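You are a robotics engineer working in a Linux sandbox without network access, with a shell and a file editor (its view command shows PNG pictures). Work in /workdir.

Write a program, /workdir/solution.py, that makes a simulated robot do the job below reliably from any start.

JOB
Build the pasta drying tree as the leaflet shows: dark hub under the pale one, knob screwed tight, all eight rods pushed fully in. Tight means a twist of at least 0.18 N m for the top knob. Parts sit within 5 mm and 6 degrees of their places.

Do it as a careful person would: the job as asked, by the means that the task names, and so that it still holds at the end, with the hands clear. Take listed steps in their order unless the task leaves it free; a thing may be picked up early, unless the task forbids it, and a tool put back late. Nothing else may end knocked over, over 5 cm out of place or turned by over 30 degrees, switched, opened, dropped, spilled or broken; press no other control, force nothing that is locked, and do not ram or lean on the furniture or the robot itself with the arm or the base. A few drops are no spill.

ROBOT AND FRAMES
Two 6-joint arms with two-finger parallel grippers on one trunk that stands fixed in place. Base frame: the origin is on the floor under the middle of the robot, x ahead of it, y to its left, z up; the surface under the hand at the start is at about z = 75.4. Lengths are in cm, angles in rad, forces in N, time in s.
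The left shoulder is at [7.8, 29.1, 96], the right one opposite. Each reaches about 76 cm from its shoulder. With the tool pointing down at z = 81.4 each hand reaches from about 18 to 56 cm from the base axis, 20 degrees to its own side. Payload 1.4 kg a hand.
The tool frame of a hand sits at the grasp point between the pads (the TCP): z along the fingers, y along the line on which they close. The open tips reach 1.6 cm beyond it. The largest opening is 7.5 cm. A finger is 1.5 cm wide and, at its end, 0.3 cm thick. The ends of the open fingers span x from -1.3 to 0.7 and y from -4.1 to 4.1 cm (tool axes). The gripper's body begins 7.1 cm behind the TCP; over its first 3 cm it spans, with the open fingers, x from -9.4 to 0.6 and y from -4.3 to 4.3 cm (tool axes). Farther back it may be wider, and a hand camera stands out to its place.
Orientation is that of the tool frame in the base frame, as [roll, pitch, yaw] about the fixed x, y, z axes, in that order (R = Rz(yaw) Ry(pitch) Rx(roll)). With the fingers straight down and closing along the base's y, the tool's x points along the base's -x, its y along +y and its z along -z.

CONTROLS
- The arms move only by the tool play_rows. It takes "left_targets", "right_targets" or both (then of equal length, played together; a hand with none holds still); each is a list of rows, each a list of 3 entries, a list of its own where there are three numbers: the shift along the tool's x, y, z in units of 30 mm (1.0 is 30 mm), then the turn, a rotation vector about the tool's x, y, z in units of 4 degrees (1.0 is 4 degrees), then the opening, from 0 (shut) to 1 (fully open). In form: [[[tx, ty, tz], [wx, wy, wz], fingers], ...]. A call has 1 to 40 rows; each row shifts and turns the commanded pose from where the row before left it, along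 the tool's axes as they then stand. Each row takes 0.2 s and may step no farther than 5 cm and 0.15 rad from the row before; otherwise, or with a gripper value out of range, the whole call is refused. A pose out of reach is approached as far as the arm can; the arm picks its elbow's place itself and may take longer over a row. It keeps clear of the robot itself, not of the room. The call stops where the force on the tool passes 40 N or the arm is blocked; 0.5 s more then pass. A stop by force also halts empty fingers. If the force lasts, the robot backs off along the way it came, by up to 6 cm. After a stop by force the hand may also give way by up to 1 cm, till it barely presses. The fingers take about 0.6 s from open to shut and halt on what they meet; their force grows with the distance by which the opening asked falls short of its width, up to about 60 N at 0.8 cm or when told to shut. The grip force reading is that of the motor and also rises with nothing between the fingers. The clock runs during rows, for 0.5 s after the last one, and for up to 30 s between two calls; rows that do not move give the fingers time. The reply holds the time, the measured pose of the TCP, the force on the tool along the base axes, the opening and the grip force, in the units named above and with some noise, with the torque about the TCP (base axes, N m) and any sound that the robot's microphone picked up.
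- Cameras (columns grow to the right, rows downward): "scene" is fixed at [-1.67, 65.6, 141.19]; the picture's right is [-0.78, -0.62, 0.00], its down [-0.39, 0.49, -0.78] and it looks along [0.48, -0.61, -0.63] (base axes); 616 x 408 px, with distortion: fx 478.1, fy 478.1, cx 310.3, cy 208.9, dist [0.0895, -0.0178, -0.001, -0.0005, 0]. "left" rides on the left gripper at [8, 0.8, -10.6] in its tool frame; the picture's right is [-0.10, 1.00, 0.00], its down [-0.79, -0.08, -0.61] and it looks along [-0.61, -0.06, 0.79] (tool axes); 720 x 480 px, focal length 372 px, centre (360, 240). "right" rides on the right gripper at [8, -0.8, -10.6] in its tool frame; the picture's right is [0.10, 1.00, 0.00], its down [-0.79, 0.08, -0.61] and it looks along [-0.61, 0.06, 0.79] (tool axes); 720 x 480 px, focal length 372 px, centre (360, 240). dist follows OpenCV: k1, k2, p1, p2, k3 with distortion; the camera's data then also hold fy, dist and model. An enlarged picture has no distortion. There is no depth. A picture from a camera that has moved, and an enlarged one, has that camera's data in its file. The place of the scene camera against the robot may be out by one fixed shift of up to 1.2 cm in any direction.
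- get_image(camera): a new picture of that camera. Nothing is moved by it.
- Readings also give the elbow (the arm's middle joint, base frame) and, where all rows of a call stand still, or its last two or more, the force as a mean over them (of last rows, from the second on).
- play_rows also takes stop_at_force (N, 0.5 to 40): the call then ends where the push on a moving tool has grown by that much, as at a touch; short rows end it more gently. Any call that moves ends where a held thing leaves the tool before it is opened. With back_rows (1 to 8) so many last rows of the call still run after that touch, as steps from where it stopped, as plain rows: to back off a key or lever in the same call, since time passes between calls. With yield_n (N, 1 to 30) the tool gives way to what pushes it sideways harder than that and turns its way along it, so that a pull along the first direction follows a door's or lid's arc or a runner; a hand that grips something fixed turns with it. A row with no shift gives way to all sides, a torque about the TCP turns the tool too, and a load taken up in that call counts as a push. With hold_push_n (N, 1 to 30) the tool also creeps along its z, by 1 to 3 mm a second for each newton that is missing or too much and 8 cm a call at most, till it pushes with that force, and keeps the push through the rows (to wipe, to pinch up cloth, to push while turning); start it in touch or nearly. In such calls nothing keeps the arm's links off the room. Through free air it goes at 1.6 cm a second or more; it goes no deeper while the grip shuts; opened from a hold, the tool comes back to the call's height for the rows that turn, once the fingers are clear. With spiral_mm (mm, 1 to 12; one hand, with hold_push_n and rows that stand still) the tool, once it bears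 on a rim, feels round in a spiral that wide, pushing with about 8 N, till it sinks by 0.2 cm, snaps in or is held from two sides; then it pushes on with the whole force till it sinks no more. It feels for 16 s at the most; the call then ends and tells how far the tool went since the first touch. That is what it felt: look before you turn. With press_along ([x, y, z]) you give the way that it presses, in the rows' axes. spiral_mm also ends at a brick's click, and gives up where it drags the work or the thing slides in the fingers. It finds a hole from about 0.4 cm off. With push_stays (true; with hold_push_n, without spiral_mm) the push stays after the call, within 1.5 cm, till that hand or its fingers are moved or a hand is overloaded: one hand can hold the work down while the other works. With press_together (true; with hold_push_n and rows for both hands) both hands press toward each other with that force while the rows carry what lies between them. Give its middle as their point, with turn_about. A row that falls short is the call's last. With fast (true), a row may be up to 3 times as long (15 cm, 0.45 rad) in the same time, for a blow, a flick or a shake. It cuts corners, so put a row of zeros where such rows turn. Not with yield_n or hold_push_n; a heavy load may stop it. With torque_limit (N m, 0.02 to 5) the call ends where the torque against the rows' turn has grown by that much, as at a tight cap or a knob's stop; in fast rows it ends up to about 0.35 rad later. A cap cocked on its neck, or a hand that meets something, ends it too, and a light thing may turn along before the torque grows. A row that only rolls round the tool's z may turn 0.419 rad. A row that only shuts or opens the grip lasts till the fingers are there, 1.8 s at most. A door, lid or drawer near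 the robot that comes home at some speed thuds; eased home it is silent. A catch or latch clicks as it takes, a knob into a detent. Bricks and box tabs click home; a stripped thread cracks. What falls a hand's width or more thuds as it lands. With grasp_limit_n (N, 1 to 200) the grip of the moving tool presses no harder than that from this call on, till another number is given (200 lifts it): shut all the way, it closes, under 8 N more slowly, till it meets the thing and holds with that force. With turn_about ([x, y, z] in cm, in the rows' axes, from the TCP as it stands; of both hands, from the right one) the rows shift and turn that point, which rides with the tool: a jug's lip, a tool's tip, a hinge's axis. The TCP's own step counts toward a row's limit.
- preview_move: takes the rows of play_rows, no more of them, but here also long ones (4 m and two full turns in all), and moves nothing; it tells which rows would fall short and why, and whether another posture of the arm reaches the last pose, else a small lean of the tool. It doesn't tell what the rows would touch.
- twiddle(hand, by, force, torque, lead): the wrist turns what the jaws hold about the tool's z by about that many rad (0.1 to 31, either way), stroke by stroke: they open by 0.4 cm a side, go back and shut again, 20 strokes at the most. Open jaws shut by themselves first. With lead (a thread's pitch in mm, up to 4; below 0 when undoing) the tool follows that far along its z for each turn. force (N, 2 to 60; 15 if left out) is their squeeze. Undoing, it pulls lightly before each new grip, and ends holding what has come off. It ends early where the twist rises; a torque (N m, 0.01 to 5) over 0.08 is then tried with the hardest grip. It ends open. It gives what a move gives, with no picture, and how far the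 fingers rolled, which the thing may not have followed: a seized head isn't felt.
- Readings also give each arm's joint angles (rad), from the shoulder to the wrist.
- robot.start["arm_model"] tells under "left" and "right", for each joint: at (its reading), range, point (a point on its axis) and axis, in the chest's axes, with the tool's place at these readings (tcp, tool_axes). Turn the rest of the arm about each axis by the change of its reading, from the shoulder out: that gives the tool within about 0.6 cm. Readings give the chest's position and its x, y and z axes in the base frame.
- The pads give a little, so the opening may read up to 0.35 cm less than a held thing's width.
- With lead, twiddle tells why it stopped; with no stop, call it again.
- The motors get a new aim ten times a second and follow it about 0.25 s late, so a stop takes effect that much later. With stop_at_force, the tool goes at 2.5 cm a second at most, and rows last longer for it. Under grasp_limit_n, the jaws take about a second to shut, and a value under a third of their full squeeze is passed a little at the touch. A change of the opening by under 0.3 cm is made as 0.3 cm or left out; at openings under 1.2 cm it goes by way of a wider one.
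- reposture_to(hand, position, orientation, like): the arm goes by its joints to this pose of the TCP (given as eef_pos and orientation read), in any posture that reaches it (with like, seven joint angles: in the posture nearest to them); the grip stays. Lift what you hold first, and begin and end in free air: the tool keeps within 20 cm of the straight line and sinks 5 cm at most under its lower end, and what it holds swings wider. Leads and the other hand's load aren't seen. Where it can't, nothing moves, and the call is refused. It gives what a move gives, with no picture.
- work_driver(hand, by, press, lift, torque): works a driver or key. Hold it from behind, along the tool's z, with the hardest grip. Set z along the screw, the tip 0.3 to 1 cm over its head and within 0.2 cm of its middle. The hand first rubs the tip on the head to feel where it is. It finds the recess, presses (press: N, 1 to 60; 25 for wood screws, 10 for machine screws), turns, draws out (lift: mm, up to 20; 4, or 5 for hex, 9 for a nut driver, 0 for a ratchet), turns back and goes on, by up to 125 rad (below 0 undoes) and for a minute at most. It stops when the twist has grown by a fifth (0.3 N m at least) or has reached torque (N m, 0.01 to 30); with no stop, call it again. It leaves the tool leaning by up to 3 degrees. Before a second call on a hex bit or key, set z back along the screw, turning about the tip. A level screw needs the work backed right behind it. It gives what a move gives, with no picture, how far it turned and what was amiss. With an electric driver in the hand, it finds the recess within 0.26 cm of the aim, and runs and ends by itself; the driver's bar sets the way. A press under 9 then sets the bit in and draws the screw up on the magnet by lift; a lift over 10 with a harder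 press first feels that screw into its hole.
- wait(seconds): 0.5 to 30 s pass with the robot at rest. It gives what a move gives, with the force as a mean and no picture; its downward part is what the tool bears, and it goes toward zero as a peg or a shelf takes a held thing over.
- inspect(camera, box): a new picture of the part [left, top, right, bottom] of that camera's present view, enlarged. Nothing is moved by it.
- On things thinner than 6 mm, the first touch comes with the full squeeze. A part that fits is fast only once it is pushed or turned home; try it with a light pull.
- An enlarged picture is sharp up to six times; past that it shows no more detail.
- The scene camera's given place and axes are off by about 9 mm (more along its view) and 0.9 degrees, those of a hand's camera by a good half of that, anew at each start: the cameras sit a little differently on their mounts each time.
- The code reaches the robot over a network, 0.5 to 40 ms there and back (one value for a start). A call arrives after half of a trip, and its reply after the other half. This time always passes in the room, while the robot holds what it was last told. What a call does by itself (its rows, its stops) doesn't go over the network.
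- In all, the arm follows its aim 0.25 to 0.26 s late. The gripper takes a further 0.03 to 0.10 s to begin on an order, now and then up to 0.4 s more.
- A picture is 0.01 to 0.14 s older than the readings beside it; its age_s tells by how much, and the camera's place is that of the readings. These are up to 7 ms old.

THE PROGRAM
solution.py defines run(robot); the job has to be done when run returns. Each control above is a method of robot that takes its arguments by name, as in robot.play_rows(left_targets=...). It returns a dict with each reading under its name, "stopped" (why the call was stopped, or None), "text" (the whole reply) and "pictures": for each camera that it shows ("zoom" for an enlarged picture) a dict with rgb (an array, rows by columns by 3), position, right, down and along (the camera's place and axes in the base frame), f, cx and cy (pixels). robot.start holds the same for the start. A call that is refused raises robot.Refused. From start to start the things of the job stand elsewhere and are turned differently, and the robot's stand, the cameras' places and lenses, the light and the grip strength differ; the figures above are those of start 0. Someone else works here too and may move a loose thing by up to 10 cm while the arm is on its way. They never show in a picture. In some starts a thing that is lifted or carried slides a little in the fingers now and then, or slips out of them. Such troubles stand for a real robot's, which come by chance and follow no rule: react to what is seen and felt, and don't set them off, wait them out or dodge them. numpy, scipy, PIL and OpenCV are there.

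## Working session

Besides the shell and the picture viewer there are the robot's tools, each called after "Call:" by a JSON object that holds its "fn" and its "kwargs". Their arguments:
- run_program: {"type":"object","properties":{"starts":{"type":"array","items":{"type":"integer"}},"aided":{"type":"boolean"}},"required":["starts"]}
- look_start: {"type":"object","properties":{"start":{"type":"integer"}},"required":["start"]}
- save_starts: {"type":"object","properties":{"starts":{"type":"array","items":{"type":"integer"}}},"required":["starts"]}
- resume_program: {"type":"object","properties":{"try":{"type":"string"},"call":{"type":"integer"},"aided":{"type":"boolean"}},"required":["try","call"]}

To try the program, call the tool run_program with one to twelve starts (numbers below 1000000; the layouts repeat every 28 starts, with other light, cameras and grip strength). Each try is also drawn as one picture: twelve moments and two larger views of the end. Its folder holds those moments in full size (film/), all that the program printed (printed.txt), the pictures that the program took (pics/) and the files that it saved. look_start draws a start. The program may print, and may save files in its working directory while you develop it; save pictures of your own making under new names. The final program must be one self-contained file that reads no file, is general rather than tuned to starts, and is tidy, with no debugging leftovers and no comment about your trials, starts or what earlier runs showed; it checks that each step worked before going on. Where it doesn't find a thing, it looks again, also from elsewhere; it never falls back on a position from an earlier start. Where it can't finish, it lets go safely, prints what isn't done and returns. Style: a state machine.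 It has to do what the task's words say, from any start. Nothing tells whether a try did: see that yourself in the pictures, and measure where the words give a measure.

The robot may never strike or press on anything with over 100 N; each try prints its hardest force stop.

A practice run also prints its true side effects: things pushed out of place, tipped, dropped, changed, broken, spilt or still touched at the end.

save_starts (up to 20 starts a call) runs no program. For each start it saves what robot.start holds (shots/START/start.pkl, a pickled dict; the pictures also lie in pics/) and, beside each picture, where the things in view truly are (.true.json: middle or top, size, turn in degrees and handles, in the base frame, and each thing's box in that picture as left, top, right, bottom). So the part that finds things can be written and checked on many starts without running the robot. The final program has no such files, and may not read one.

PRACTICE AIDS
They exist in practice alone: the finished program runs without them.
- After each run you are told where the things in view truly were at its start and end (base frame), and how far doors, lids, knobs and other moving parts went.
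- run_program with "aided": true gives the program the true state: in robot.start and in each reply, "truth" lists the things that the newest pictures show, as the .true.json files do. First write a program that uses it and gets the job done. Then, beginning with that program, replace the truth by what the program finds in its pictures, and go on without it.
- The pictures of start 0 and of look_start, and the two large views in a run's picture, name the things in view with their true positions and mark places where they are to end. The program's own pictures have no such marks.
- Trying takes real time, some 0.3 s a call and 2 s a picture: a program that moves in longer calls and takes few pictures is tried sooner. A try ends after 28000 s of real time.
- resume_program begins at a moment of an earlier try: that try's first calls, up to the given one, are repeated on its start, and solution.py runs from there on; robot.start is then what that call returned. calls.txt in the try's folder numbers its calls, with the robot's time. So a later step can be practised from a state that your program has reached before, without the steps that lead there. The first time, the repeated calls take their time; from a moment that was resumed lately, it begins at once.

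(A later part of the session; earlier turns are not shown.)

```bash
cd /workdir && cat src/a_geom.py src/b_shapes.py src/c_belief.py
```

```text
import contextlib
import enum
import functools
import itertools
import math

import cv2
import numpy as np
from scipy.linalg import block_diag
from scipy.sparse.csgraph import dijkstra
from scipy.spatial import ConvexHull
from scipy.spatial.transform import Rotation

# ---------------------------------------------------------------- geometry (cm, rad)

DEG = math.pi / 180
UP = np.array([0.0, 0.0, 1.0])


def rx(a):
    c, s = math.cos(a), math.sin(a)
    return np.array([[1, 0, 0], [0, c, -s], [0, s, c]])


def ry(a):
    c, s = math.cos(a), math.sin(a)
    return np.array([[c, 0, s], [0, 1, 0], [-s, 0, c]])


def rz(a):
    c, s = math.cos(a), math.sin(a)
    return np.array([[c, -s, 0], [s, c, 0], [0, 0, 1]])


def rot(v):
    return cv2.Rodrigues(np.array(v, float))[0]


def rotvec(R):
    return cv2.Rodrigues(np.array(R, float))[0][:, 0]


def skew(v):
    return np.array([[0, -v[2], v[1]], [v[2], 0, -v[0]], [-v[1], v[0], 0]])


def cross(a, b):
    return a[..., [1, 2, 0]] * b[..., [2, 0, 1]] - a[..., [2, 0, 1]] * b[..., [1, 2, 0]]


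def norm(v):
    return np.sqrt(np.square(v).sum(-1))


def unit(v):
    return np.asarray(v, float) / max(norm(v), 1e-9)


def pose(R=None, p=(0, 0, 0)):
    T = np.eye(4)
    if R is not None:
        T[:3, :3] = R
    T[:3, 3] = p
    return T


def shift(x=0.0, y=0.0, z=0.0):
    return pose(p=(x, y, z))


def moved(T, step):
    """T shifted along the base's axes."""
    return pose(T[:3, :3], T[:3, 3] + step)


def inv(T):
    return pose(T[:3, :3].T, -T[:3, :3].T @ T[:3, 3])


def apply(T, points):
    return np.asarray(points) @ T[:3, :3].T + T[:3, 3]


def nudge(T, d):
    """T shifted by d[:3] and turned by d[3:], both along its own axes."""
    return T @ pose(rot(d[3:]), d[:3])


def offset(A, B):
    """The nudge that takes A to B."""
    D = inv(A) @ B
    return np.concatenate([D[:3, 3], rotvec(D[:3, :3])])


def carry(T):
    """Turns a small nudge of a frame into the nudge of what is fixed to it at T."""
    C = np.zeros((6, 6))
    C[:3, :3] = C[3:, 3:] = T[:3, :3].T
    C[:3, 3:] = -T[:3, :3].T @ skew(T[:3, 3])
    return C


def spread(cm, degrees):
    return np.concatenate([np.ones(3) * cm, np.ones(3) * degrees * DEG])


def grid(x0, x1, y0, y1, step):
    return np.stack(np.meshgrid(np.arange(x0, x1, step), np.arange(y0, y1, step), indexing="ij"), -1).reshape(-1, 2)


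def between(A, B, step=1.5, turn=4 * DEG):
    """Poses from just after A to B, on a straight line."""
    d = offset(A, B)
    n = max(1, math.ceil(max(norm(d[:3]) / step, norm(d[3:]) / turn)))
    return [nudge(A, d * k / n) for k in range(1, n + 1)]


# ---------------------------------------------------------------- the arms' kinematics

SIDE = {"left": -1.0, "right": 1.0}
LOW = np.array([-2.58, -1.535, 0.035, -1.535, 0.035, -2.059])
HIGH = np.array([3.01, 2.059, 3.054, 1.535, 3.106, 2.059])
DOWN = np.diag([-1.0, 1.0, -1.0])
WRIST_TO_TCP = np.array([4.4, 0.0, 16.63])
UPPER, FORE, FORE_BEND = 26.4, math.hypot(24.5, 6.0), math.atan2(6.0, 24.5)
OPENING = 7.5


def aim(azimuth, tilt, roll=0.0):
    """Tool axes, in degrees: pointing down at tilt 0, level along the azimuth at tilt 90."""
    return rz(azimuth * DEG) @ ry(-tilt * DEG) @ DOWN @ rz(roll * DEG)


def chain(side, q):
    """The tool's pose, and a point on each joint's axis with that axis."""
    s = SIDE[side]
    Z = rz(s * q[0])
    foot = np.array([6.0, -30.0 * s, 96.0])
    shoulder = foot + 2.0 * Z[:, 0]
    elbow = shoulder + UPPER * (math.sin(q[1]) * Z[:, 0] + math.cos(q[1]) * UP)
    bend = q[1] + q[2] - FORE_BEND
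    fore = elbow + FORE * (math.sin(bend) * Z[:, 0] + math.cos(bend) * UP)
    P = Z @ ry(q[1] + q[2] + q[3] - math.pi)
    wrist = fore - 7.4 * P[:, 2]
    R = P @ rx(-s * (q[4] - math.pi / 2)) @ DOWN @ rz(s * q[5])
    points = np.array([foot, shoulder, elbow, fore, wrist, wrist])
    axes = np.array([s * UP, Z[:, 1], Z[:, 1], Z[:, 1], -s * P[:, 0], s * R[:, 2]])
    return pose(R, wrist + R @ WRIST_TO_TCP), points, axes


def fk(side, q):
    return chain(side, q)[0]


def jacobian(side, q):
    """The tool's nudge for a turn of each joint."""
    T, points, axes = chain(side, q)
    return np.vstack([(cross(axes, T[:3, 3] - points) @ T[:3, :3]).T, (axes @ T[:3, :3]).T])


def ik(side, T):
    s = SIDE[side]
    wrist = T[:3, 3] - T[:3, :3] @ WRIST_TO_TCP - (6.0, -30.0 * s, 96.0)
    azimuth = math.atan2(wrist[1], wrist[0])
    M = rz(-azimuth) @ T[:3, :3] @ DOWN
    bend = math.asin(max(-1.0, min(1.0, -M[1, 2])))
    pitch = math.atan2(M[0, 2], M[2, 2])
    roll = -math.atan2(M[1, 0], M[1, 1])
    u = math.hypot(wrist[0], wrist[1]) - 2.0 + 7.4 * math.sin(pitch)
    v = wrist[2] + 7.4 * math.cos(pitch)
    c = (u * u + v * v - UPPER ** 2 - FORE ** 2) / (2 * UPPER * FORE)
    if abs(c) > 1:
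        return None
    e = math.acos(c)
    q2 = math.atan2(u, v) - math.atan2(FORE * math.sin(e), UPPER + FORE * c)
    q3 = e + FORE_BEND
    q4 = (pitch - q2 - q3) % (2 * math.pi) - math.pi
    return np.array([s * azimuth, q2, q3, q4, math.pi / 2 - s * bend, s * roll])


def leeway(q):
    """How far a posture is from the joints' limits, a stretched elbow and a locked wrist."""
    return min((q - LOW).min(), (HIGH - q).min(), q[2] - FORE_BEND - 0.25, 1.3 - abs(q[4] - math.pi / 2))


def camera_mount(side):
    s = SIDE[side]
    along = unit([-0.609, 0.0595 * s, 0.791])
    right = np.array([0.0975 * s, 0.995, 0.0])
    right = unit(right - along * (along @ right))
    return pose(np.c_[right, cross(along, right), along], [7.96, -0.77 * s, -10.63])


# ---------------------------------------------------------------- the shapes of things

EDGE_STEP = 0.04
BOARD_Z, BOARD_THICK = 76.6, 1.2
COLLAR_TOP, SOCKET_DEPTH = 4.7, 3.5
SHOULDER, SPIGOT_TOP, STUD_TOP = 21.5, 27.1, 28.5
HUB_HALF, HUB_THICK, HOLE_DEPTH = 2.8, 2.8, 1.8
ROD_HALF, KNOB_HALF = 8.0, 1.6
LEAFLET_LEAN = 24 * DEG
STAND = shift(10.0, -32.0)
NOTCHES = [pose(ry(90 * DEG), (-6.0, s * (21.5 + 4.2 * k), 1.5)) for s in (1, -1) for k in range(4)]


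def square(half, half_y=None):
    return np.array([[1, 1], [-1, 1], [-1, -1], [1, -1]]) * (half, half_y or half)


def level(outline, z):
    return np.c_[outline, np.full(len(outline), z)]


def box(x0, x1, y0, y1, z0, z1):
    return np.array(list(itertools.product((x0, x1), (y0, y1), (z0, z1))), float)


class Shape:
    """A rigid thing: its sharp edges, its round flanks, the solids that hide them and its bulk."""

    def __init__(self):
        self.points, self.tangents, self.corners = np.zeros((3, 0, 3))
        self.counts = np.zeros(0, int)
        self.tubes, self.solids, self.blocks = [], [], []

    def add(self, points, tangents):
        self.points = np.vstack([self.points, points])
        self.tangents = np.vstack([self.tangents, tangents])
        self.counts = np.r_[self.counts, np.arange(len(points)) - len(points) // 2]

    def line(self, a, b):
        length = norm(b - a)
        trim = min(0.12, 0.3 * length)
        s = np.arange(trim, length - trim, EDGE_STEP)[:, None]
        self.add(a + s * unit(b - a), np.tile(unit(b - a), (len(s), 1)))

    def loop(self, corners):
        for a, b in zip(corners, np.roll(corners, -1, 0)):
            self.line(a, b)

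    def circle(self, T, radius):
        a = np.arange(0, 2 * math.pi, EDGE_STEP / radius)
        ring = np.c_[np.cos(a), np.sin(a), 0 * a]
        self.add(apply(T, radius * ring), cross(UP, ring) @ T[:3, :3].T)

    def solid(self, corners):
        self.corners = np.vstack([self.corners, corners])
        middle = corners.mean(0)
        planes = np.unique(ConvexHull(corners).equations.round(6), axis=0)
        self.solids.append((middle, norm(corners - middle).max(), planes))

    def block(self, middle, half_x, half_y, half_z, radius=0.0):
        self.blocks.append((shift(*middle), (half_x - radius, half_y - radius, half_z, radius)))

    def prism(self, outline, z0, z1, ends=(True, True), radius=0.0):
        low, high = level(outline, z0), level(outline, z1)
        for a, b in zip(low, high):
            self.line(a, b)
        for ring in itertools.compress((low, high), ends):
            self.loop(ring)
        self.solid(np.vstack([low, high]))
        self.block((*outline.mean(0), (z0 + z1) / 2), *np.ptp(outline, axis=0) / 2, (z1 - z0) / 2, radius)

    def tube(self, z0, z1, r0, r1, ends=(True, True)):
        a = np.arange(20) * math.pi / 10
        ring = np.c_[np.cos(a), np.sin(a)]
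        self.tubes.append((z0, z1, r0, r1))
        self.solid(np.vstack([level(r0 * ring, z0), level(r1 * ring, z1)]))
        self.block((0, 0, (z0 + z1) / 2), r0, r0, (z1 - z0) / 2, r0)
        for z, r in itertools.compress(((z0, r0), (z1, r1)), ends):
            self.circle(shift(z=z), r)

    def slender(self):
        size = np.ptp(np.vstack([self.points, self.corners]), axis=0)
        return size[2] > 4 * size[0]

    def balls(self):
        """Balls (x, y, z, radius) that fill the bulk."""
        balls = []
        for T, (x, y, z, radius) in self.blocks:
            halves = np.array([x + radius, y + radius, z])
            r = halves.min()
            rows = [np.linspace(r - h, h - r, 1 + math.ceil(1.5 * (h - r) / r)) for h in halves]
            balls.append(level(apply(T, list(itertools.product(*rows))), r))
        return np.vstack(balls)

    def edges(self, eye, angle):
        """Edge samples about `angle` apart as seen from `eye`: points and tangents."""
        rays = self.points - eye
        seen = norm(cross(self.tangents, rays)) / np.square(rays).sum(1)
        every = 2 ** np.round(np.log2(np.clip(angle / (EDGE_STEP * seen + 1e-9), 1, 512))).astype(int)
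        keep = self.counts % every == 0
        out = [(self.points[keep], self.tangents[keep])]
        reach, bearing = math.hypot(eye[0], eye[1]), math.atan2(eye[1], eye[0])
        for z0, z1, r0, r1 in self.tubes:
            c = (r0 + (r1 - r0) * (eye[2] - z0) / (z1 - z0)) / max(reach, 1e-6)
            for sign in (-1, 1) if abs(c) < 0.95 else ():
                a = bearing + sign * math.acos(c)
                low, high = [np.array([r * math.cos(a), r * math.sin(a), z]) for z, r in ((z0, r0), (z1, r1))]
                n = round(math.acos(min(1.0, unit(low - eye) @ unit(high - eye))) / angle)
                p = low + (np.arange(n)[:, None] + 0.5) / max(n, 1) * (high - low)
                out.append((p, np.tile(unit(high - low), (n, 1))))
        return [np.vstack(column) for column in zip(*out)]

    def hides(self, eye, points, margin):
        hidden = np.zeros(len(points), bool)
        rays = points - eye
        lengths = np.square(rays).sum(1)
        for middle, radius, planes in self.solids:
            t = np.clip(rays @ (middle - eye) / lengths, 0, 1)
            near = np.flatnonzero(norm(eye - middle + t[:, None] * rays) < radius + 0.3)
            if len(near):
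                slope = rays[near] @ planes[:, :3].T
                t = (margin - planes[:, :3] @ eye - planes[:, 3]) / np.where(np.abs(slope) < 1e-9, 1e-9, slope)
                enter, leave = np.where(slope < 0, t, 0.0).max(1), np.where(slope >= 0, t, 1.0).min(1)
                hidden[near] |= np.maximum(enter, 0.0) < np.minimum(leave, 1.0)
        return hidden


def board_shape():
    shape = Shape()
    shape.prism(square(15.85, 37.92), -BOARD_THICK, 0, (False, True))
    shape.prism(square(2.5) + STAND[:2, 3], 0, 2.97)
    for x, y in itertools.product((-11.5, -0.5), (-27.8, 27.8)):
        shape.prism(square(0.4, 7.8) + (x, y), 0, 1.0, (False, True))
    return shape


def surroundings_shape():
    """The table and the leaflet that leans behind the board, in the board's frame."""
    shape = Shape()
    shape.block((0, 0, -BOARD_THICK - 10), 200, 200, 10)
    shape.blocks.append((shift(26.6, 0, 12.0) @ pose(ry(LEAFLET_LEAN)), (0.3, 21.2, 14.6, 0.0)))
    return shape


def pedestal_shape():
    """What the robot keeps its hands from: its own stand and the feet of its arms."""
    shape = Shape()
    shape.block((-10, 0, 56), 27.3, 44.6, 30.7)
    for y in (-30, 30):
        shape.block((6, y, 90), 7, 7, 11.6, 7)
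    return shape


def base_shape():
    shape = Shape()
    shape.tube(0, 2.6, 8.8, 8.8)
    shape.tube(2.6, COLLAR_TOP, 2.4, 2.4)
    shape.loop(level(square(1.125), COLLAR_TOP))
    return shape


def post_shape():
    shape = Shape()
    shape.prism(square(0.9), 0, SHOULDER)
    shape.prism(square(0.6), SHOULDER, SPIGOT_TOP - 0.1, (False, True))
    shape.tube(SPIGOT_TOP, STUD_TOP - 0.05, 0.25, 0.25, (False, True))
    return shape


def hub_shape(twist):
    shape = Shape()
    a, b, h = HUB_HALF, HUB_HALF - 0.8, HUB_THICK / 2
    shape.prism(np.array([[a, b], [b, a], [-b, a], [-a, b], [-a, -b], [-b, -a], [b, -a], [a, -b]]), -h, h, radius=1.0)
    for z in (-h, h):
        shape.loop(level(square(0.76), z) @ rz(twist).T)
    for k in range(4):
        shape.circle(pose(rz(k * 90 * DEG)) @ pose(ry(90 * DEG), (a, 0, 0)), 0.615)
    return shape


def knob_shape():
    shape = Shape()
    shape.tube(-KNOB_HALF, 0.0, 1.6, 1.6, (True, False))
    shape.tube(0.0, 0.65, 1.53, 1.53, (False, False))
    shape.tube(0.65, 1.44, 1.53, 1.18, (False, True))
    shape.circle(shift(z=-KNOB_HALF), 0.42)
    return shape


def rod_shape():
    shape = Shape()
    shape.tube(0.13 - ROD_HALF, ROD_HALF - 0.13, 0.5, 0.5)
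    return shape


def upright(period, step):
    return [rz(a * DEG) for a in range(0, period, step)]


def lying(period, step):
    return [R @ ry(90 * DEG) for R in upright(period, step)]


def pinch(tilt, height, short):
    """The tool's pose in a part's frame, with the TCP that much short of the part's axis."""
    return pose(aim(0, tilt), (0, 0, height)) @ shift(z=-short)


class Kind:
    """A sort of part: how it looks and lies, its symmetries, and the (cost, tool pose) pairs by which it is held."""

    def __init__(self, shape, colour, rests, step, reversible, width, newtons, grips):
        self.shape, self.colour, self.rests = shape, colour, rests
        self.width, self.weight, self.grips = width, newtons, grips
        self.spins = np.array([pose(R @ flip) for flip in [np.eye(3), DOWN][:1 + reversible] for R in upright(360, step)])
        self.turns = np.array([1, 1, step == 90])
        self.middle, self.tip = (shape.corners.min(0) + shape.corners.max(0)) / 2, shape.corners[:, 2].min() * UP


BASE = Kind(base_shape(), None, upright(90, 15), 90, False, 4.8, 17.0, [])
POST = Kind(post_shape(), (0.0, 0.56, 0.02), lying(360, 4), 90, False, 1.8, 0.55,
            [(abs(tilt - 78) / 40 + abs(z - 14) / 10, pinch(tilt, z, 0.0)) for tilt in range(-116, 117, 8) if abs(tilt) > 55
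             for z in (10, 12, 14, 16, 18)])
DARK_HUB, PALE_HUB = [Kind(hub_shape(twist * DEG), colour, upright(90, 10) + lying(180, 15), 90, True, 2 * HUB_HALF, 0.45,
                           [(0.0, pinch(tilt, 0, 0.8)) for tilt in range(-90, 91, 3)])
                      for twist, colour in ((0, (-0.55, 0.41, -0.07)), (45, POST.colour))]
KNOB = Kind(knob_shape(), DARK_HUB.colour, [np.eye(3), DOWN] + lying(360, 30), 15, False, 2 * KNOB_HALF, 0.15,
            [(0.0, pinch(tilt, 0, 0.6)) for tilt in range(-180, 180, 6)]
            + [(1.0, pinch(tilt, -0.6, 1.1)) for tilt in range(126, 148, 3)])
ROD = Kind(rod_shape(), POST.colour, lying(180, 5), 15, True, 1.0, 0.09,
           [(abs(z) / 10 + short - 0.4, pinch(tilt, z, short)) for tilt in range(42, 139, 8)
            for z in (-6.5, -3.5, -1.5, 0, 1.5, 3.5, 6.5) for short in (0.4, 1.15)])

FINGER_CUTS = np.array([[-5.5, -9.4, 0.3, 2.6], [-4.9, -6.6, 0.3, 2.4], [-1.04, -3.1, 0.1, 0.75], [1.6, -0.8, 0.0, 0.28]])
FINGER_FRONT = 0.65


@functools.lru_cache(None)
def hand_shape(gap):
    """What the hand hides from its camera. FINGER_CUTS holds z, back edge, inner and outer face."""
    shape = Shape()
    rings = [box(back, FINGER_FRONT, inner + gap / 2, outer + gap / 2, z, z) for z, back, inner, outer in FINGER_CUTS]
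    for s, i in itertools.product((1, -1), range(3)):
        shape.solid(np.vstack(rings[i:i + 2]) * (1, s, 1))
    shape.solid(box(-9.4, FINGER_FRONT, -2.6 - gap / 2, 2.6 + gap / 2, -7.2, -5.5))
    shape.solid(box(-9.4, FINGER_FRONT, -4.4, 4.4, -10.1, -7.1))
    return shape


def open_fingers_shape():
    shape = Shape()
    outline = np.array([[0.65, 0, 1.6], [0.65, 0.276, 1.6], [0.65, 0.743, -1.04], [0.65, 2.35, -4.9]])
    back = np.array([[-0.93, 0, 1.3], [-4.49, 0.227, -2.6]])
    for s, edge in itertools.product((1, -1), (outline, back)):
        edge = (edge + (0, OPENING / 2, 0)) * (1, s, 1)
        for a, b in zip(edge, edge[1:]):
            shape.line(a, b)
    return shape


@functools.lru_cache(None)
def hand_balls(gap):
    """Balls (x, y, z, radius) that fill the gripper, its camera and the wrist, in the tool's frame."""
    balls = []
    for z in (1.35, 0.5, -0.4, -1.4, -2.6, -4.2):
        back, thick = [np.interp(z, FINGER_CUTS[:, 0], FINGER_CUTS[:, k]) for k in (1, 3)]
        r = max(0.2, thick / 2)
        balls += [(x, s * (gap / 2 + r), z, r) for x in np.linspace(back + r, FINGER_FRONT - r, 4) for s in (1, -1)]
    balls += [(x, y, -7.8, 2.2) for x in (-7.4, -4.4, -1.4) for y in (-2.8, 0, 2.8)]
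    balls += [(x, y, -6.2, 0.8) for x in (-8.7, 0.0) for y in np.linspace(-1, 1, 5) * max(3.6, 1.8 + gap / 2)]
    balls += [(-4.4, 0, z, 3.0) for z in (-11.5, -14.0, -16.6, -19.0)]
    balls += [(x, 0, -11.8, 0.9) for x in (0.0, 1.7, 3.4, 5.1, 6.8)] + [(8.6, 0.4, -11.4, 1.7), (8.6, -0.4, -11.4, 1.7)]
    return np.array(balls)


def arm_balls(side, q):
    """Balls that fill the links from the shoulder to the wrist."""
    _, points, axes = chain(side, q)
    t = np.linspace(0, 1, 6)[:, None]
    upper, fore = points[1] + t * (points[2] - points[1]), points[2] + t * (points[3] - points[2])
    motor = points[4] - 6.3 * SIDE[side] * axes[4]
    return level(np.vstack([upper, fore, (points[3] + motor) / 2, motor]), 4.2)


# ---------------------------------------------------------------- what is believed about where things are


class Belief:
    """One Gaussian over the errors of both arms' readings and of every thing's pose."""

    def __init__(self):
        self.x, self.cov, self.rng = np.zeros(0), np.zeros((0, 0)), np.random.default_rng(1)

    def enrol(self, sigmas):
        slot = slice(len(self.x), len(self.x) + len(sigmas))
        self.x = np.r_[self.x, np.zeros(len(sigmas))]
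        self.cov = block_diag(self.cov, np.diag(np.square(sigmas)))
        return slot

    def fade(self, slot, keep, sigmas):
        """Keeps that share of what is known about the slot and adds fresh doubt."""
        self.x[slot] *= keep
        self.cov[slot] *= keep
        self.cov[:, slot] *= keep
        self.cov[slot, slot] += np.diag(np.square(sigmas))


class Frame:
    """An uncertain pose that rides on its parent frame."""

    def __init__(self, belief, name, shape=None):
        self.belief, self.name, self.shape = belief, name, shape
        self.slot = belief.enrol(np.zeros(6))
        self.parent = self.anchor = None

    def put(self, parent, local, cm, degrees):
        self.parent, self.anchor = parent, local
        self.belief.fade(self.slot, 0.0, spread(cm, degrees))

    def loosen(self, cm, degrees, pivot=None):
        """Allows for a move of about that size: along the frame's own axes, or the parent's about a pivot there."""
        C = np.eye(6) if pivot is None else carry(shift(*pivot * -1) @ self.local)
        self.belief.cov[self.slot, self.slot] += C * spread(cm, degrees) ** 2 @ C.T

    @property
    def known(self):
        return self.anchor is not None and (self.parent is None or self.parent.known)

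    @property
    def local(self):
        return nudge(self.anchor, self.belief.x[self.slot])

    @property
    def T(self):
        return self.local if self.parent is None else self.parent.T @ self.local

    def slope(self):
        """The frame's nudge for a change of each of the belief's numbers."""
        J = np.zeros((6, len(self.belief.x))) if self.parent is None else carry(self.local) @ self.parent.slope()
        J[:, self.slot] += np.eye(6)
        return J


class Part(Frame):
    """A part, and its place (seat) on another part (host), which it enters by `depth` against its own z axis."""

    def __init__(self, belief, name, kind):
        super().__init__(belief, name, kind.shape)
        self.kind, self.fitted, self.last = kind, False, None
        self.host, self.seat, self.depth = None, None, 0.0

    def assign(self, host, seat, depth):
        self.host, self.seat, self.depth = host, seat, depth

    def lose(self):
        """Forgets where the part is, but not where it was last."""
        self.last = self.T if self.known else self.last
        self.anchor, self.fitted = None, False

    @property
    def begun(self):
        return self.known and self.parent is self.host

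    @property
    def home(self):
        return self.host.T @ self.seat

    @property
    def height(self):
        """How far the part is out of its seat."""
        return offset(self.home, self.T)[2]

    @property
    def place(self):
        """The part's middle in its parent's frame."""
        return apply(self.local, self.kind.middle)

    @property
    def tip(self):
        return apply(self.T, self.kind.tip)

    def doubt(self):
        """How unsure the tip's place against the host is, as a step in the sideways direction that is known least."""
        J = carry(shift(*self.kind.tip)) @ (self.slope() - carry(inv(self.host.T) @ self.T) @ self.host.slope())
        values, vectors = np.linalg.eigh(J[:2] @ self.belief.cov @ J[:2].T)
        return self.T[:3, :2] @ vectors[:, 1] * math.sqrt(abs(values[1]))

    def doubt_of_height(self):
        return math.sqrt(abs(self.belief.cov[self.slot, self.slot][2, 2]))

    def hand_over(self, parent, cm, degrees):
        """Lets the part ride on another frame from where it is now."""
        self.put(parent, inv(parent.T) @ self.T, cm, degrees * self.kind.turns)

    def rename_axes(self, spin):
        """Turns the frame by one of the part's symmetries."""
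        C, self.anchor = carry(spin), self.local @ spin
        self.belief.x[self.slot] = 0
        self.belief.cov[self.slot] = C @ self.belief.cov[self.slot]
        self.belief.cov[:, self.slot] = self.belief.cov[:, self.slot] @ C.T


class Hand:
    """The true pose of a hand: the joints' readings, corrected for their errors as the cameras show them."""

    MIDDLE = np.array([0.0, 0.6, 1.5, 0.6, 1.57, 0.0])
    DRIFT = np.array([0.2, 0.25, 0.3, 0.35, 0.35, 0.35]) * DEG
    PLAY = 0.2 * DEG
    known = True
    KILOGRAMS = np.array([[1.0], [0.8], [0.4], [0.7]]) * (np.arange(6) < np.array([[2], [3], [5], [6]]))

    def __init__(self, belief, side, q):
        self.belief, self.side, self.q = belief, side, q
        self.gap, self.slack = OPENING, np.zeros(6)
        zeros, gains = np.array([1.5, 2.5, 3, 3, 3, 4]) * DEG, np.full(6, 0.006)
        sag, play = np.array([0, 0.08, 0.12, 0.4, 0.4, 0.4]) * DEG, np.array([0.15, 0.05, 0.05, 0.05, 0.1, 0.1]) * DEG
        self.joints = belief.enrol(np.r_[zeros, gains, sag, play, self.DRIFT])
        self.ends = belief.enrol(np.r_[spread(0.4, 0.3), spread(0.15, 0.4)])
        self.foot = shift(6.0, -30.0 * SIDE[side], 96.0)

    def turn_to(self, q):
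        travel = q - self.q
        self.q, self.slack = q, np.clip(self.slack - travel / self.PLAY, -1, 1)
        keep = math.exp(-norm(travel) / 3 - (norm(travel) / 0.8) ** 2 - 0.001)
        self.belief.fade(slice(self.joints.stop - 6, self.joints.stop), keep, self.DRIFT * math.sqrt(1 - keep ** 2))

    def loosen(self, cm, degrees):
        """Allows for a passing error of the hand's pose of about that size."""
        J, slot = jacobian(self.side, self.q), slice(self.joints.stop - 6, self.joints.stop)
        back = np.linalg.solve(J.T @ (J / spread(cm, degrees)[:, None] ** 2) + np.eye(6) / (2 * DEG) ** 2, np.eye(6))
        self.belief.cov[slot, slot] += back

    def error_terms(self, q):
        """For each joint: its zero, its gain, the weight that it bears, its play and its drift."""
        T, points, axes = chain(self.side, q)
        arms = np.array([points[2], points[3], points[4], apply(T, (-4.4, 0, -9))])[:, None] - points
        load = 0.098 * (self.KILOGRAMS * (arms[..., 0] * axes[:, 1] - arms[..., 1] * axes[:, 0])).sum(0)
        return np.array([np.ones(6), q - self.MIDDLE, load, self.slack, np.ones(6)])

    def true_angles(self, q):
        return q + (self.error_terms(q) * self.belief.x[self.joints].reshape(5, 6)).sum(0)

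    def end_errors(self):
        """How the arm's foot and its tool are off."""
        ends = self.belief.x[self.ends]
        return nudge(self.foot, ends[:6]) @ inv(self.foot), nudge(np.eye(4), ends[6:])

    def at(self, q):
        foot, tool = self.end_errors()
        return foot @ fk(self.side, self.true_angles(q)) @ tool

    def posture(self, T, room=0.0):
        """The readings at which the hand truly is at T, if it gets there with that much leeway."""
        foot, tool = self.end_errors()
        q = wanted = ik(self.side, inv(foot) @ T @ inv(tool))
        if wanted is None or leeway(wanted) < room - 0.15:
            return None
        for _ in range(2):
            q = q + wanted - self.true_angles(q)
        return q if leeway(q) >= room else None

    @property
    def T(self):
        return self.at(self.q)

    @property
    def shape(self):
        return hand_shape(round(self.gap, 1))

    def slope(self):
        J = np.zeros((6, len(self.belief.x)))
        true = self.true_angles(self.q)
        J[:, self.joints] = np.tile(jacobian(self.side, true), 5) * self.error_terms(self.q).ravel()
        J[:, self.ends] = np.hstack([carry(inv(self.foot) @ fk(self.side, true)), np.eye(6)])
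        return J
```

```bash
cd /workdir && cat src/d_vision.py src/e_plan.py
```

```text
# ---------------------------------------------------------------- fitting the shapes' edges to pictures

SHAPE_DOUBT = spread(0.025, 0.15)
DEPTH_DOUBT = 0.003


def given_pose(picture):
    u, _, v = np.linalg.svd(np.c_[picture["right"], picture["down"], picture["along"]])
    return pose(u @ v, picture["position"])


class View:
    """A picture from a camera that is fixed at `mount` in a frame; `balls` may stand in its way."""

    def __init__(self, picture, frame, mount, balls=()):
        self.frame, self.mount, self.balls = frame, mount, np.reshape(balls, (-1, 4))
        self.rgb, self.f = picture["rgb"], picture["f"]
        self.centre = np.array([picture["cx"], picture["cy"]]) - 0.5
        self.size = np.array(self.rgb.shape[1::-1])
        if "dist" in picture:
            K = np.array([[self.f, 0, self.centre[0]], [0, self.f, self.centre[1]], [0, 0, 1]])
            self.rgb = cv2.undistort(self.rgb, K, np.array(picture["dist"]))

    def tone(self):
        """Brightness, warmth and greenness, on a log scale."""
        mix = np.array([[1, 1, 1], [2.5, 0, -2.5], [-1.5, 3, -1.5]], np.float32) / 3
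        return cv2.GaussianBlur(np.log(self.rgb.astype(np.float32) + 25.0) @ mix.T, (0, 0), 0.8)

    @property
    def T(self):
        return self.frame.T @ self.mount

    def pixels(self, P):
        """Where points in the camera's axes fall in the picture."""
        return self.centre + self.f * P[..., :2] / np.maximum(P[..., 2:], 0.5)

    def shows(self, P):
        uv = self.pixels(P)
        return (P[..., 2] > 1) & (uv > 5).all(-1) & (uv < self.size - 6).all(-1)

    def may_show(self, thing):
        P = apply(inv(self.T) @ thing.T, np.vstack([thing.shape.corners, thing.shape.points[:1]]))
        uv = self.pixels(P)
        return P[:, 2].max() > 1 and (uv.max(0) > -100).all() and (uv.min(0) < self.size + 100).all()

    def tones(self, points):
        uv = self.pixels(apply(inv(self.T), points)).round().astype(int).clip(0, self.size - 1)
        return self.tone[uv[:, 1], uv[:, 0]]

    def sees(self, points, things):
        seen = self.shows(apply(inv(self.T), points))
        seen[seen] = ~self.blocked(points[seen], things)
        return seen

    def blocked(self, points, things):
        """Which of these points (base frame) the things, the camera's own hand or the balls hide."""
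        eye, hidden = self.T[:3, 3], np.zeros(len(points), bool)
        for thing in [self.frame] * (self.frame.shape is not None) + list(things):
            into = inv(thing.T)
            margin = 0.12 if thing is self.frame else -0.02
            hidden |= thing.shape.hides(apply(into, eye), apply(into, points), margin)
        rays, centres = points - eye, self.balls[:, :3] - eye
        lengths, along = np.square(rays).sum(1)[:, None], rays @ centres.T
        t = np.clip(along / lengths, 0, 1)
        return hidden | (np.square(centres).sum(1) - 2 * t * along + t * t * lengths < self.balls[:, 3] ** 2).any(1)

    def outline(self, shapes, things, gap=7.0):
        """For each (shape, pose): its edge points in sight (own frame), their pixels and their normals."""
        into, found = inv(self.T), []
        for shape, T in shapes:
            M = into @ T
            eye = inv(M)[:3, 3]
            points, tangents = shape.edges(eye, gap / self.f)
            keep = self.shows(apply(M, points)) & ~shape.hides(eye, points, -0.02)
            found.append((M, points[keep], tangents[keep], apply(T, points[keep])))
        hidden = self.blocked(np.vstack([np.zeros((0, 3))] + [f[3] for f in found]), things)
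        out = []
        for (M, points, tangents, _), gone in zip(found, np.split(hidden, np.cumsum([len(f[1]) for f in found], dtype=int))):
            P, t = apply(M, points[~gone]), tangents[~gone] @ M[:3, :3].T
            along = t[:, :2] * P[:, 2:] - P[:, :2] * t[:, 2:]
            out.append((points[~gone], self.pixels(P), along[:, ::-1] * (1, -1) / (norm(along)[:, None] + 1e-9)))
        return out

    def slopes(self, uv, normals, reach):
        """How steeply the picture changes across each sample, at each offset within reach."""
        across, total = np.arange(-reach - 2, reach + 3)[None, :, None] * normals[:, None], 0
        for s in (-3.0, -1.5, 0.0, 1.5, 3.0):
            cells = ((uv + s * normals[:, ::-1] * (1, -1))[:, None] + across).astype(np.float32)
            total = total + cv2.remap(self.tone, cells, None, cv2.INTER_CUBIC, borderMode=cv2.BORDER_REPLICATE)
        return norm(total[:, 2:] - total[:, :-2]) / 10

    def grain(self):
        uv = grid(0.05, 1, 0.05, 1, 0.07) * self.size
        return np.median(self.slopes(uv, np.tile([1.0, 0.0], (len(uv), 1)), 3))

    def peaks(self, uv, normals, reach):
        """Offsets of the picture's edges across each sample, and a weight for each (zero where there is none)."""
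        g = self.slopes(uv, normals, reach)
        a, b, c = g[:, :-2], g[:, 1:-1], g[:, 2:]
        top = (b >= a) & (b > c)
        where = np.arange(-reach, reach + 1) + top * 0.5 * (a - c) / np.minimum(a - 2 * b + c, -1e-9)
        floor = 0.002 + 2.3 * self.grain + 0.17 * g.max(1, keepdims=True)
        return where, top * b ** 4 / (b ** 4 + floor ** 4)

    def shrunk(self, f):
        """The same view at no more than that focal length."""
        k = min(1.0, f / self.f)
        rgb = cv2.resize(self.rgb, None, fx=k, fy=k, interpolation=cv2.INTER_AREA)
        cx, cy = k * (self.centre + 0.5)
        return View(dict(rgb=rgb, f=k * self.f, cx=cx, cy=cy), self.frame, self.mount, self.balls)

    def response(self):
        """For twelve directions, how clearly an edge runs across that direction, at half size."""
        small = cv2.resize(self.tone, None, fx=0.5, fy=0.5, interpolation=cv2.INTER_AREA)
        gx, gy = [cv2.Sobel(small, cv2.CV_32F, *d, scale=0.125) for d in ((1, 0), (0, 1))]
        xx, xy, yy = (gx * gx).sum(2), (gx * gy).sum(2), (gy * gy).sum(2)
        maps = []
        for a in np.arange(12) * 15 * DEG:
            across = math.cos(a) ** 2 * xx + math.sin(2 * a) * xy + math.sin(a) ** 2 * yy
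            e = np.maximum(3 * across - 2 * (xx + yy), 0) / (xx + yy + 0.02 ** 2)
            maps.append(cv2.GaussianBlur(e, (0, 0), 1.0) - 0.7 * cv2.GaussianBlur(e, (0, 0), 5.0))
        return np.pad(maps, ((0, 0), (1, 1), (1, 1)))

    def match(self, uv, normals, shifts):
        """How well an outline lies on the picture's edges when it is moved by each of the shifts."""
        bins = np.round(np.arctan2(normals[:, 1], normals[:, 0]) / (15 * DEG)).astype(int) % 12
        cells = np.round(uv / 2 + 0.75).astype(int) + np.round(shifts[:, None] / 2).astype(int)
        rows, columns = self.response.shape[1:]
        return self.response[bins, cells[..., 1].clip(0, rows - 1), cells[..., 0].clip(0, columns - 1)].sum(1)

    def relative(self, thing):
        """The thing's pose in the camera's axes, and its nudge there for a change of the belief."""
        M = inv(self.T) @ thing.T
        return M, thing.slope() - carry(self.mount @ M) @ self.frame.slope()


class Fit:
    """A tentative change of the belief that lays the things' edges on those of a picture."""

    def __init__(self, belief, view, things, others=()):
        self.belief, self.view = belief, view
        self.things, self.others = [[t for t in some if view.may_show(t)] for some in (things, others)]
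        self.prior = belief.x.copy()
        self.found, self.sought, self.cost, self.gain = {}, {}, 0.0, None

    def share(self, thing):
        return self.found.get(thing, 0.0) / max(self.sought.get(thing, 0), 1)

    @property
    def overall(self):
        return sum(self.found.values()) / max(sum(self.sought.values()), 1)

    @property
    def clean(self):
        return self.overall > 0.8 and all(self.share(t) > 0.7 for t, count in self.sought.items() if count > 25)

    def outlines(self, things):
        return self.view.outline([(t.shape, t.T) for t in things], self.things + self.others)

    def evidence(self, thing, samples, blur):
        """Normal equations for the thing's nudge against the camera, no surer than the shapes are."""
        (points, uv, normals, where, weight), view = samples, self.view
        M, A = view.relative(thing)
        P = apply(M, points)
        scale = view.f / P[:, 2:]
        miss = where - ((view.pixels(P) - uv) * normals).sum(1)[:, None]
        width = np.hypot(blur, 0.02 * scale)
        w = weight * np.exp(-0.5 * (miss / width) ** 2)
        w /= (w.sum(1, keepdims=True) + 0.25) * (1.5 * width) ** 2
        self.found[thing] = (weight * (np.abs(miss) < np.hypot(1.2, 0.04 * scale))).max(1).sum()
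        self.sought[thing] = len(points)
        pull = scale * np.c_[normals, -(normals * P[:, :2]).sum(1) / P[:, 2]] @ M[:3, :3]
        middle = points.mean(0)
        J = np.c_[pull, cross(points - middle, pull)]
        H, g = (J * w.sum(1, keepdims=True)).T @ J, J.T @ (w * miss).sum(1)
        depth = DEPTH_DOUBT * np.r_[P.mean(0) @ M[:3, :3], 0, 0, 0]
        soften = np.linalg.inv(np.eye(6) + H @ (np.diag(SHAPE_DOUBT ** 2) + np.outer(depth, depth)))
        return carry(shift(*middle)) @ A, soften @ H, soften @ g

    def refine(self, blurs):
        """Returns the support: edges found, less those missed and the surprise of the change."""
        belief = self.belief
        for blur in blurs:
            self.found, self.sought, self.gain = {}, {}, None
            sets = [(thing, (points, uv, normals, *self.view.peaks(uv, normals, int(2.5 * blur + 3))))
                    for thing, (points, uv, normals) in zip(self.things, self.outlines(self.things)) if len(points) > 3]
            for _ in range(3 if sets else 0):
                A, H, g = zip(*[self.evidence(thing, samples, blur) for thing, samples in sets])
                A, H, g = np.vstack(A), block_diag(*H), np.concatenate(g)
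                spill = belief.cov @ A.T
                weigh = np.linalg.inv(np.eye(len(g)) + H @ A @ spill)
                pull = weigh @ (g + H @ A @ (belief.x - self.prior))
                belief.x = self.prior + spill @ pull
                self.cost, self.gain = pull @ A @ spill @ pull, (spill, weigh @ H)
        return sum(self.found.values()) - 0.25 * sum(self.sought.values()) - 0.5 * self.cost

    def drift(self, thing, point):
        """How a point of a thing slides and rolls in the picture with the belief, and where it is there."""
        M, A = self.view.relative(thing)
        A, P, R = carry(shift(*point)) @ A, apply(M, point), M[:3, :3]
        slide = self.view.f / P[2] * np.c_[np.eye(2), -P[:2] / P[2]] @ R @ A[:3]
        return np.vstack([slide, unit(P) @ R @ A[3:]]), self.view.pixels(P)

    def guesses(self, movers, count):
        """Beliefs under which the movers, slid and rolled across the picture, lie well on its edges."""
        belief, view, out = self.belief, self.view, []
        outlines = self.outlines(movers)
        lead, (points, _, _) = max(zip(movers, outlines), key=lambda pair: len(pair[1][0]))
        uv, normals = [np.vstack([o[k] for o in outlines]) for k in (1, 2)]
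        if len(points) < 6:
            return out
        uv, normals = uv[::1 + len(uv) // 250], normals[::1 + len(uv) // 250]
        J, pivot = self.drift(lead, points.mean(0))
        S = J @ belief.cov @ J.T + np.diag([4.0, 4.0, 1e-5])
        reach = np.minimum(3 * np.sqrt(np.diag(S)), (130, 130, 0.3))
        axes = [np.arange(-(r // 2), r // 2 + 1) * 2 for r in reach[:2]]
        shifts = np.stack(np.meshgrid(*axes), -1).reshape(-1, 2)
        step = 5.0 / norm(uv - pivot).mean()
        for roll in np.arange(-(reach[2] // step), reach[2] // step + 1) * step:
            R = rz(roll)[:2, :2]
            tries = level(shifts, roll)
            score = view.match(pivot + (uv - pivot) @ R.T, normals @ R.T, shifts)
            score = (score - 0.15 * (tries @ np.linalg.inv(S) * tries).sum(1)).reshape(len(axes[1]), -1)
            tops = np.flatnonzero(score >= cv2.dilate(score, np.ones((5, 5))))
            out += [(score.flat[i], tries[i]) for i in tops[np.argsort(-score.flat[tops])[:count]]]
        out.sort(key=lambda guess: -guess[0])
        apart = [d for score, d in out[:count] if score > 0.5 * out[0][0] and (norm(d[:2]) > 5 or d[2])]
        return [belief.x + belief.cov @ J.T @ np.linalg.solve(S, d) for d in apart]

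    def slips(self, thing):
        """Beliefs under which a slender thing lies farther along its own axis, which its flanks do not show."""
        cov, k = self.belief.cov, thing.slot.start + 2
        reach = round(3 * math.sqrt(cov[k, k]) / 0.4) if thing.shape.slender else 0
        return [self.belief.x + cov[k] / cov[k, k] * 0.4 * i for i in range(-reach, reach + 1) if i]

    def shakes(self, movers, count):
        """Beliefs drawn at random under which the movers keep their place in the picture."""
        belief, points = self.belief, [apply(t.T, o[0]) for t, o in zip(movers, self.outlines(movers))]
        lead = max(zip(movers, points), key=lambda pair: len(pair[1]))[0]
        if sum(map(len, points)) < 6:
            return []
        J, _ = self.drift(lead, apply(inv(lead.T), np.vstack(points).mean(0)))
        values, vectors = np.linalg.eigh(belief.cov)
        draws = belief.rng.normal(size=(count, len(values))) * np.sqrt(values.clip(0)) @ vectors.T
        undo = np.linalg.solve(J @ belief.cov @ J.T + np.diag([25.0, 25.0, 1e-4]), J @ belief.cov)
        return list(belief.x + draws - draws @ J.T @ undo)

    def search(self, *groups, count=3, rounds=0):
        """Refines from the best first guesses for each group of things in turn, and anew while much is missed."""
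        def best_of(starts, blurs):
            results = []
            for self.belief.x in starts:
                results.append((self.refine(blurs), self.belief.x))
            self.belief.x = max(results, key=lambda result: result[0])[1]

        best = (-np.inf, None)
        for k in range(1 + rounds):
            for movers in groups:
                best_of([self.belief.x] + self.guesses(movers, count) + self.shakes(movers, 5 * (k > 0)), (6, 3.5, 2))
                if len(movers) == 1 and self.slips(movers[0]):
                    best_of([self.belief.x] + self.slips(movers[0]), (2, 2))
            best = max(best, (self.refine((2, 1.2, 1)), self.belief.x), key=lambda result: result[0])
            self.belief.x = best[1]
            if self.clean:
                break
        return self.refine((1,))

    def undo(self):
        self.belief.x = self.prior.copy()

    def anew(self):
        self.undo()
        return Fit(self.belief, self.view, self.things)

    def commit(self):
        if self.gain is not None:
            spill, weigh = self.gain
            cov = self.belief.cov - spill @ weigh @ spill.T
            self.belief.cov = (cov + cov.T) / 2


def true_mount(side, picture):
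    """Where the camera really sits on the hand, from the outline of the open fingers."""
    belief = Belief()
    camera, fingers = Frame(belief, "camera"), Frame(belief, "fingers", open_fingers_shape())
    camera.put(None, camera_mount(side), 0.5, 0.3)
    fingers.put(None, np.eye(4), 0, 0)
    fit, results = Fit(belief, View(picture, camera, np.eye(4)), [fingers]), []
    for depth in (-0.7, 0.0, 0.7):
        belief.x = fit.prior + depth * (np.arange(12) == 2)
        results.append((fit.search([fingers]), camera.T))
    return max(results, key=lambda result: result[0])[1]


# ---------------------------------------------------------------- keeping clear

LEVERS = np.array([45.0, 45.0, 35.0, 24.0, 19.0, 12.0])


def placed(T, balls):
    return np.c_[apply(T, balls[:, :3]), balls[:, 3]]


def space_between(a, b):
    squares = np.square(a[:, :3]).sum(1)[:, None] + np.square(b[:, :3]).sum(1) - 2 * a[:, :3] @ b[:, :3].T
    return (np.sqrt(np.abs(squares)) - a[:, 3:] - b[:, 3]).min(initial=np.inf)


def read_balls(side, q):
    """An arm's bulk by its readings alone, which is what the robot keeps its other arm from."""
    return np.vstack([placed(fk(side, q), hand_balls(3.0)), arm_balls(side, q)])


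class Room:
    """The bulk of some (shape, pose) pairs and of some balls."""

    def __init__(self, shapes, balls=()):
        blocks = [(inv(T @ place)[:3], size) for shape, T in shapes for place, size in shape.blocks]
        self.into, self.sizes = np.reshape([b[0] for b in blocks], (-1, 3, 4)), np.reshape([b[1] for b in blocks], (-1, 4))
        self.balls = np.reshape(balls, (-1, 4))

    def clearance(self, balls):
        P = np.abs(self.into[:, :, :3] @ balls[:, :3].T + self.into[:, :, 3:]) - self.sizes[:, :3, None]
        flat = np.hypot(np.maximum(P[:, 0], 0), np.maximum(P[:, 1], 0)) + np.minimum(P[:, :2].max(1), 0)
        flat -= self.sizes[:, 3:]
        apart = np.hypot(np.maximum(flat, 0), np.maximum(P[:, 2], 0)) + np.minimum(np.maximum(flat, P[:, 2]), 0)
        return min((apart - balls[:, 3]).min(initial=np.inf), space_between(balls, self.balls))


PEDESTAL = Room([(pedestal_shape(), np.eye(4))])


def own_room(side, q):
    """How far the hand is from the robot's own body."""
    return PEDESTAL.clearance(placed(fk(side, q), hand_balls(OPENING)[30:]))


def travel(a, b):
    return norm((a - b) * LEVERS)


def route(start, goal, rest, clearance, margin, rng):
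    """Postures from start to goal between which the clearance keeps the margin, or None."""
    ends = [(q, clearance(q) - 0.15) for q in (start, goal)]

    def spare(q):
        if leeway(q) < min(0.03, leeway(start), leeway(goal)) - 0.001:
            return -1.0
        return clearance(q) - min([margin] + [c + 0.12 * travel(q, end) for end, c in ends])

    def passable(a, b):
        t, length = 0.0, travel(a, b)
        while t < length:
            room = spare(a + (b - a) * t / length)
            if room < 0:
                return False
            t += max(0.8, 0.6 * room)
        return True

    nodes, checked = [start, goal], {}
    for attempt in range(10):
        points = np.array(nodes)
        costs = travel(points[:, None], points) + 3.0
        while True:
            for (i, j), fine in checked.items():
                costs[i, j] = costs[j, i] = costs[i, j] if fine else np.inf
            distances, before = dijkstra(costs, indices=1, return_predecessors=True)
            if np.isinf(distances[0]):
                break
            path = [0]
            while path[-1] != 1:
                path.append(before[path[-1]])
            for i, j in zip(path, path[1:]):
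                if (i, j) not in checked:
                    checked[i, j] = passable(nodes[i], nodes[j])
                if not checked[i, j]:
                    break
            else:
                return [nodes[i] for i in path]
        for _ in range(24):
            q = rng.dirichlet((0.5, 0.5, 0.3)) @ (start, goal, rest) + rng.normal(size=6) * (4 + 1.5 * attempt) / LEVERS
            if spare(q) > 0.3:
                nodes.append(q)
    return None
```

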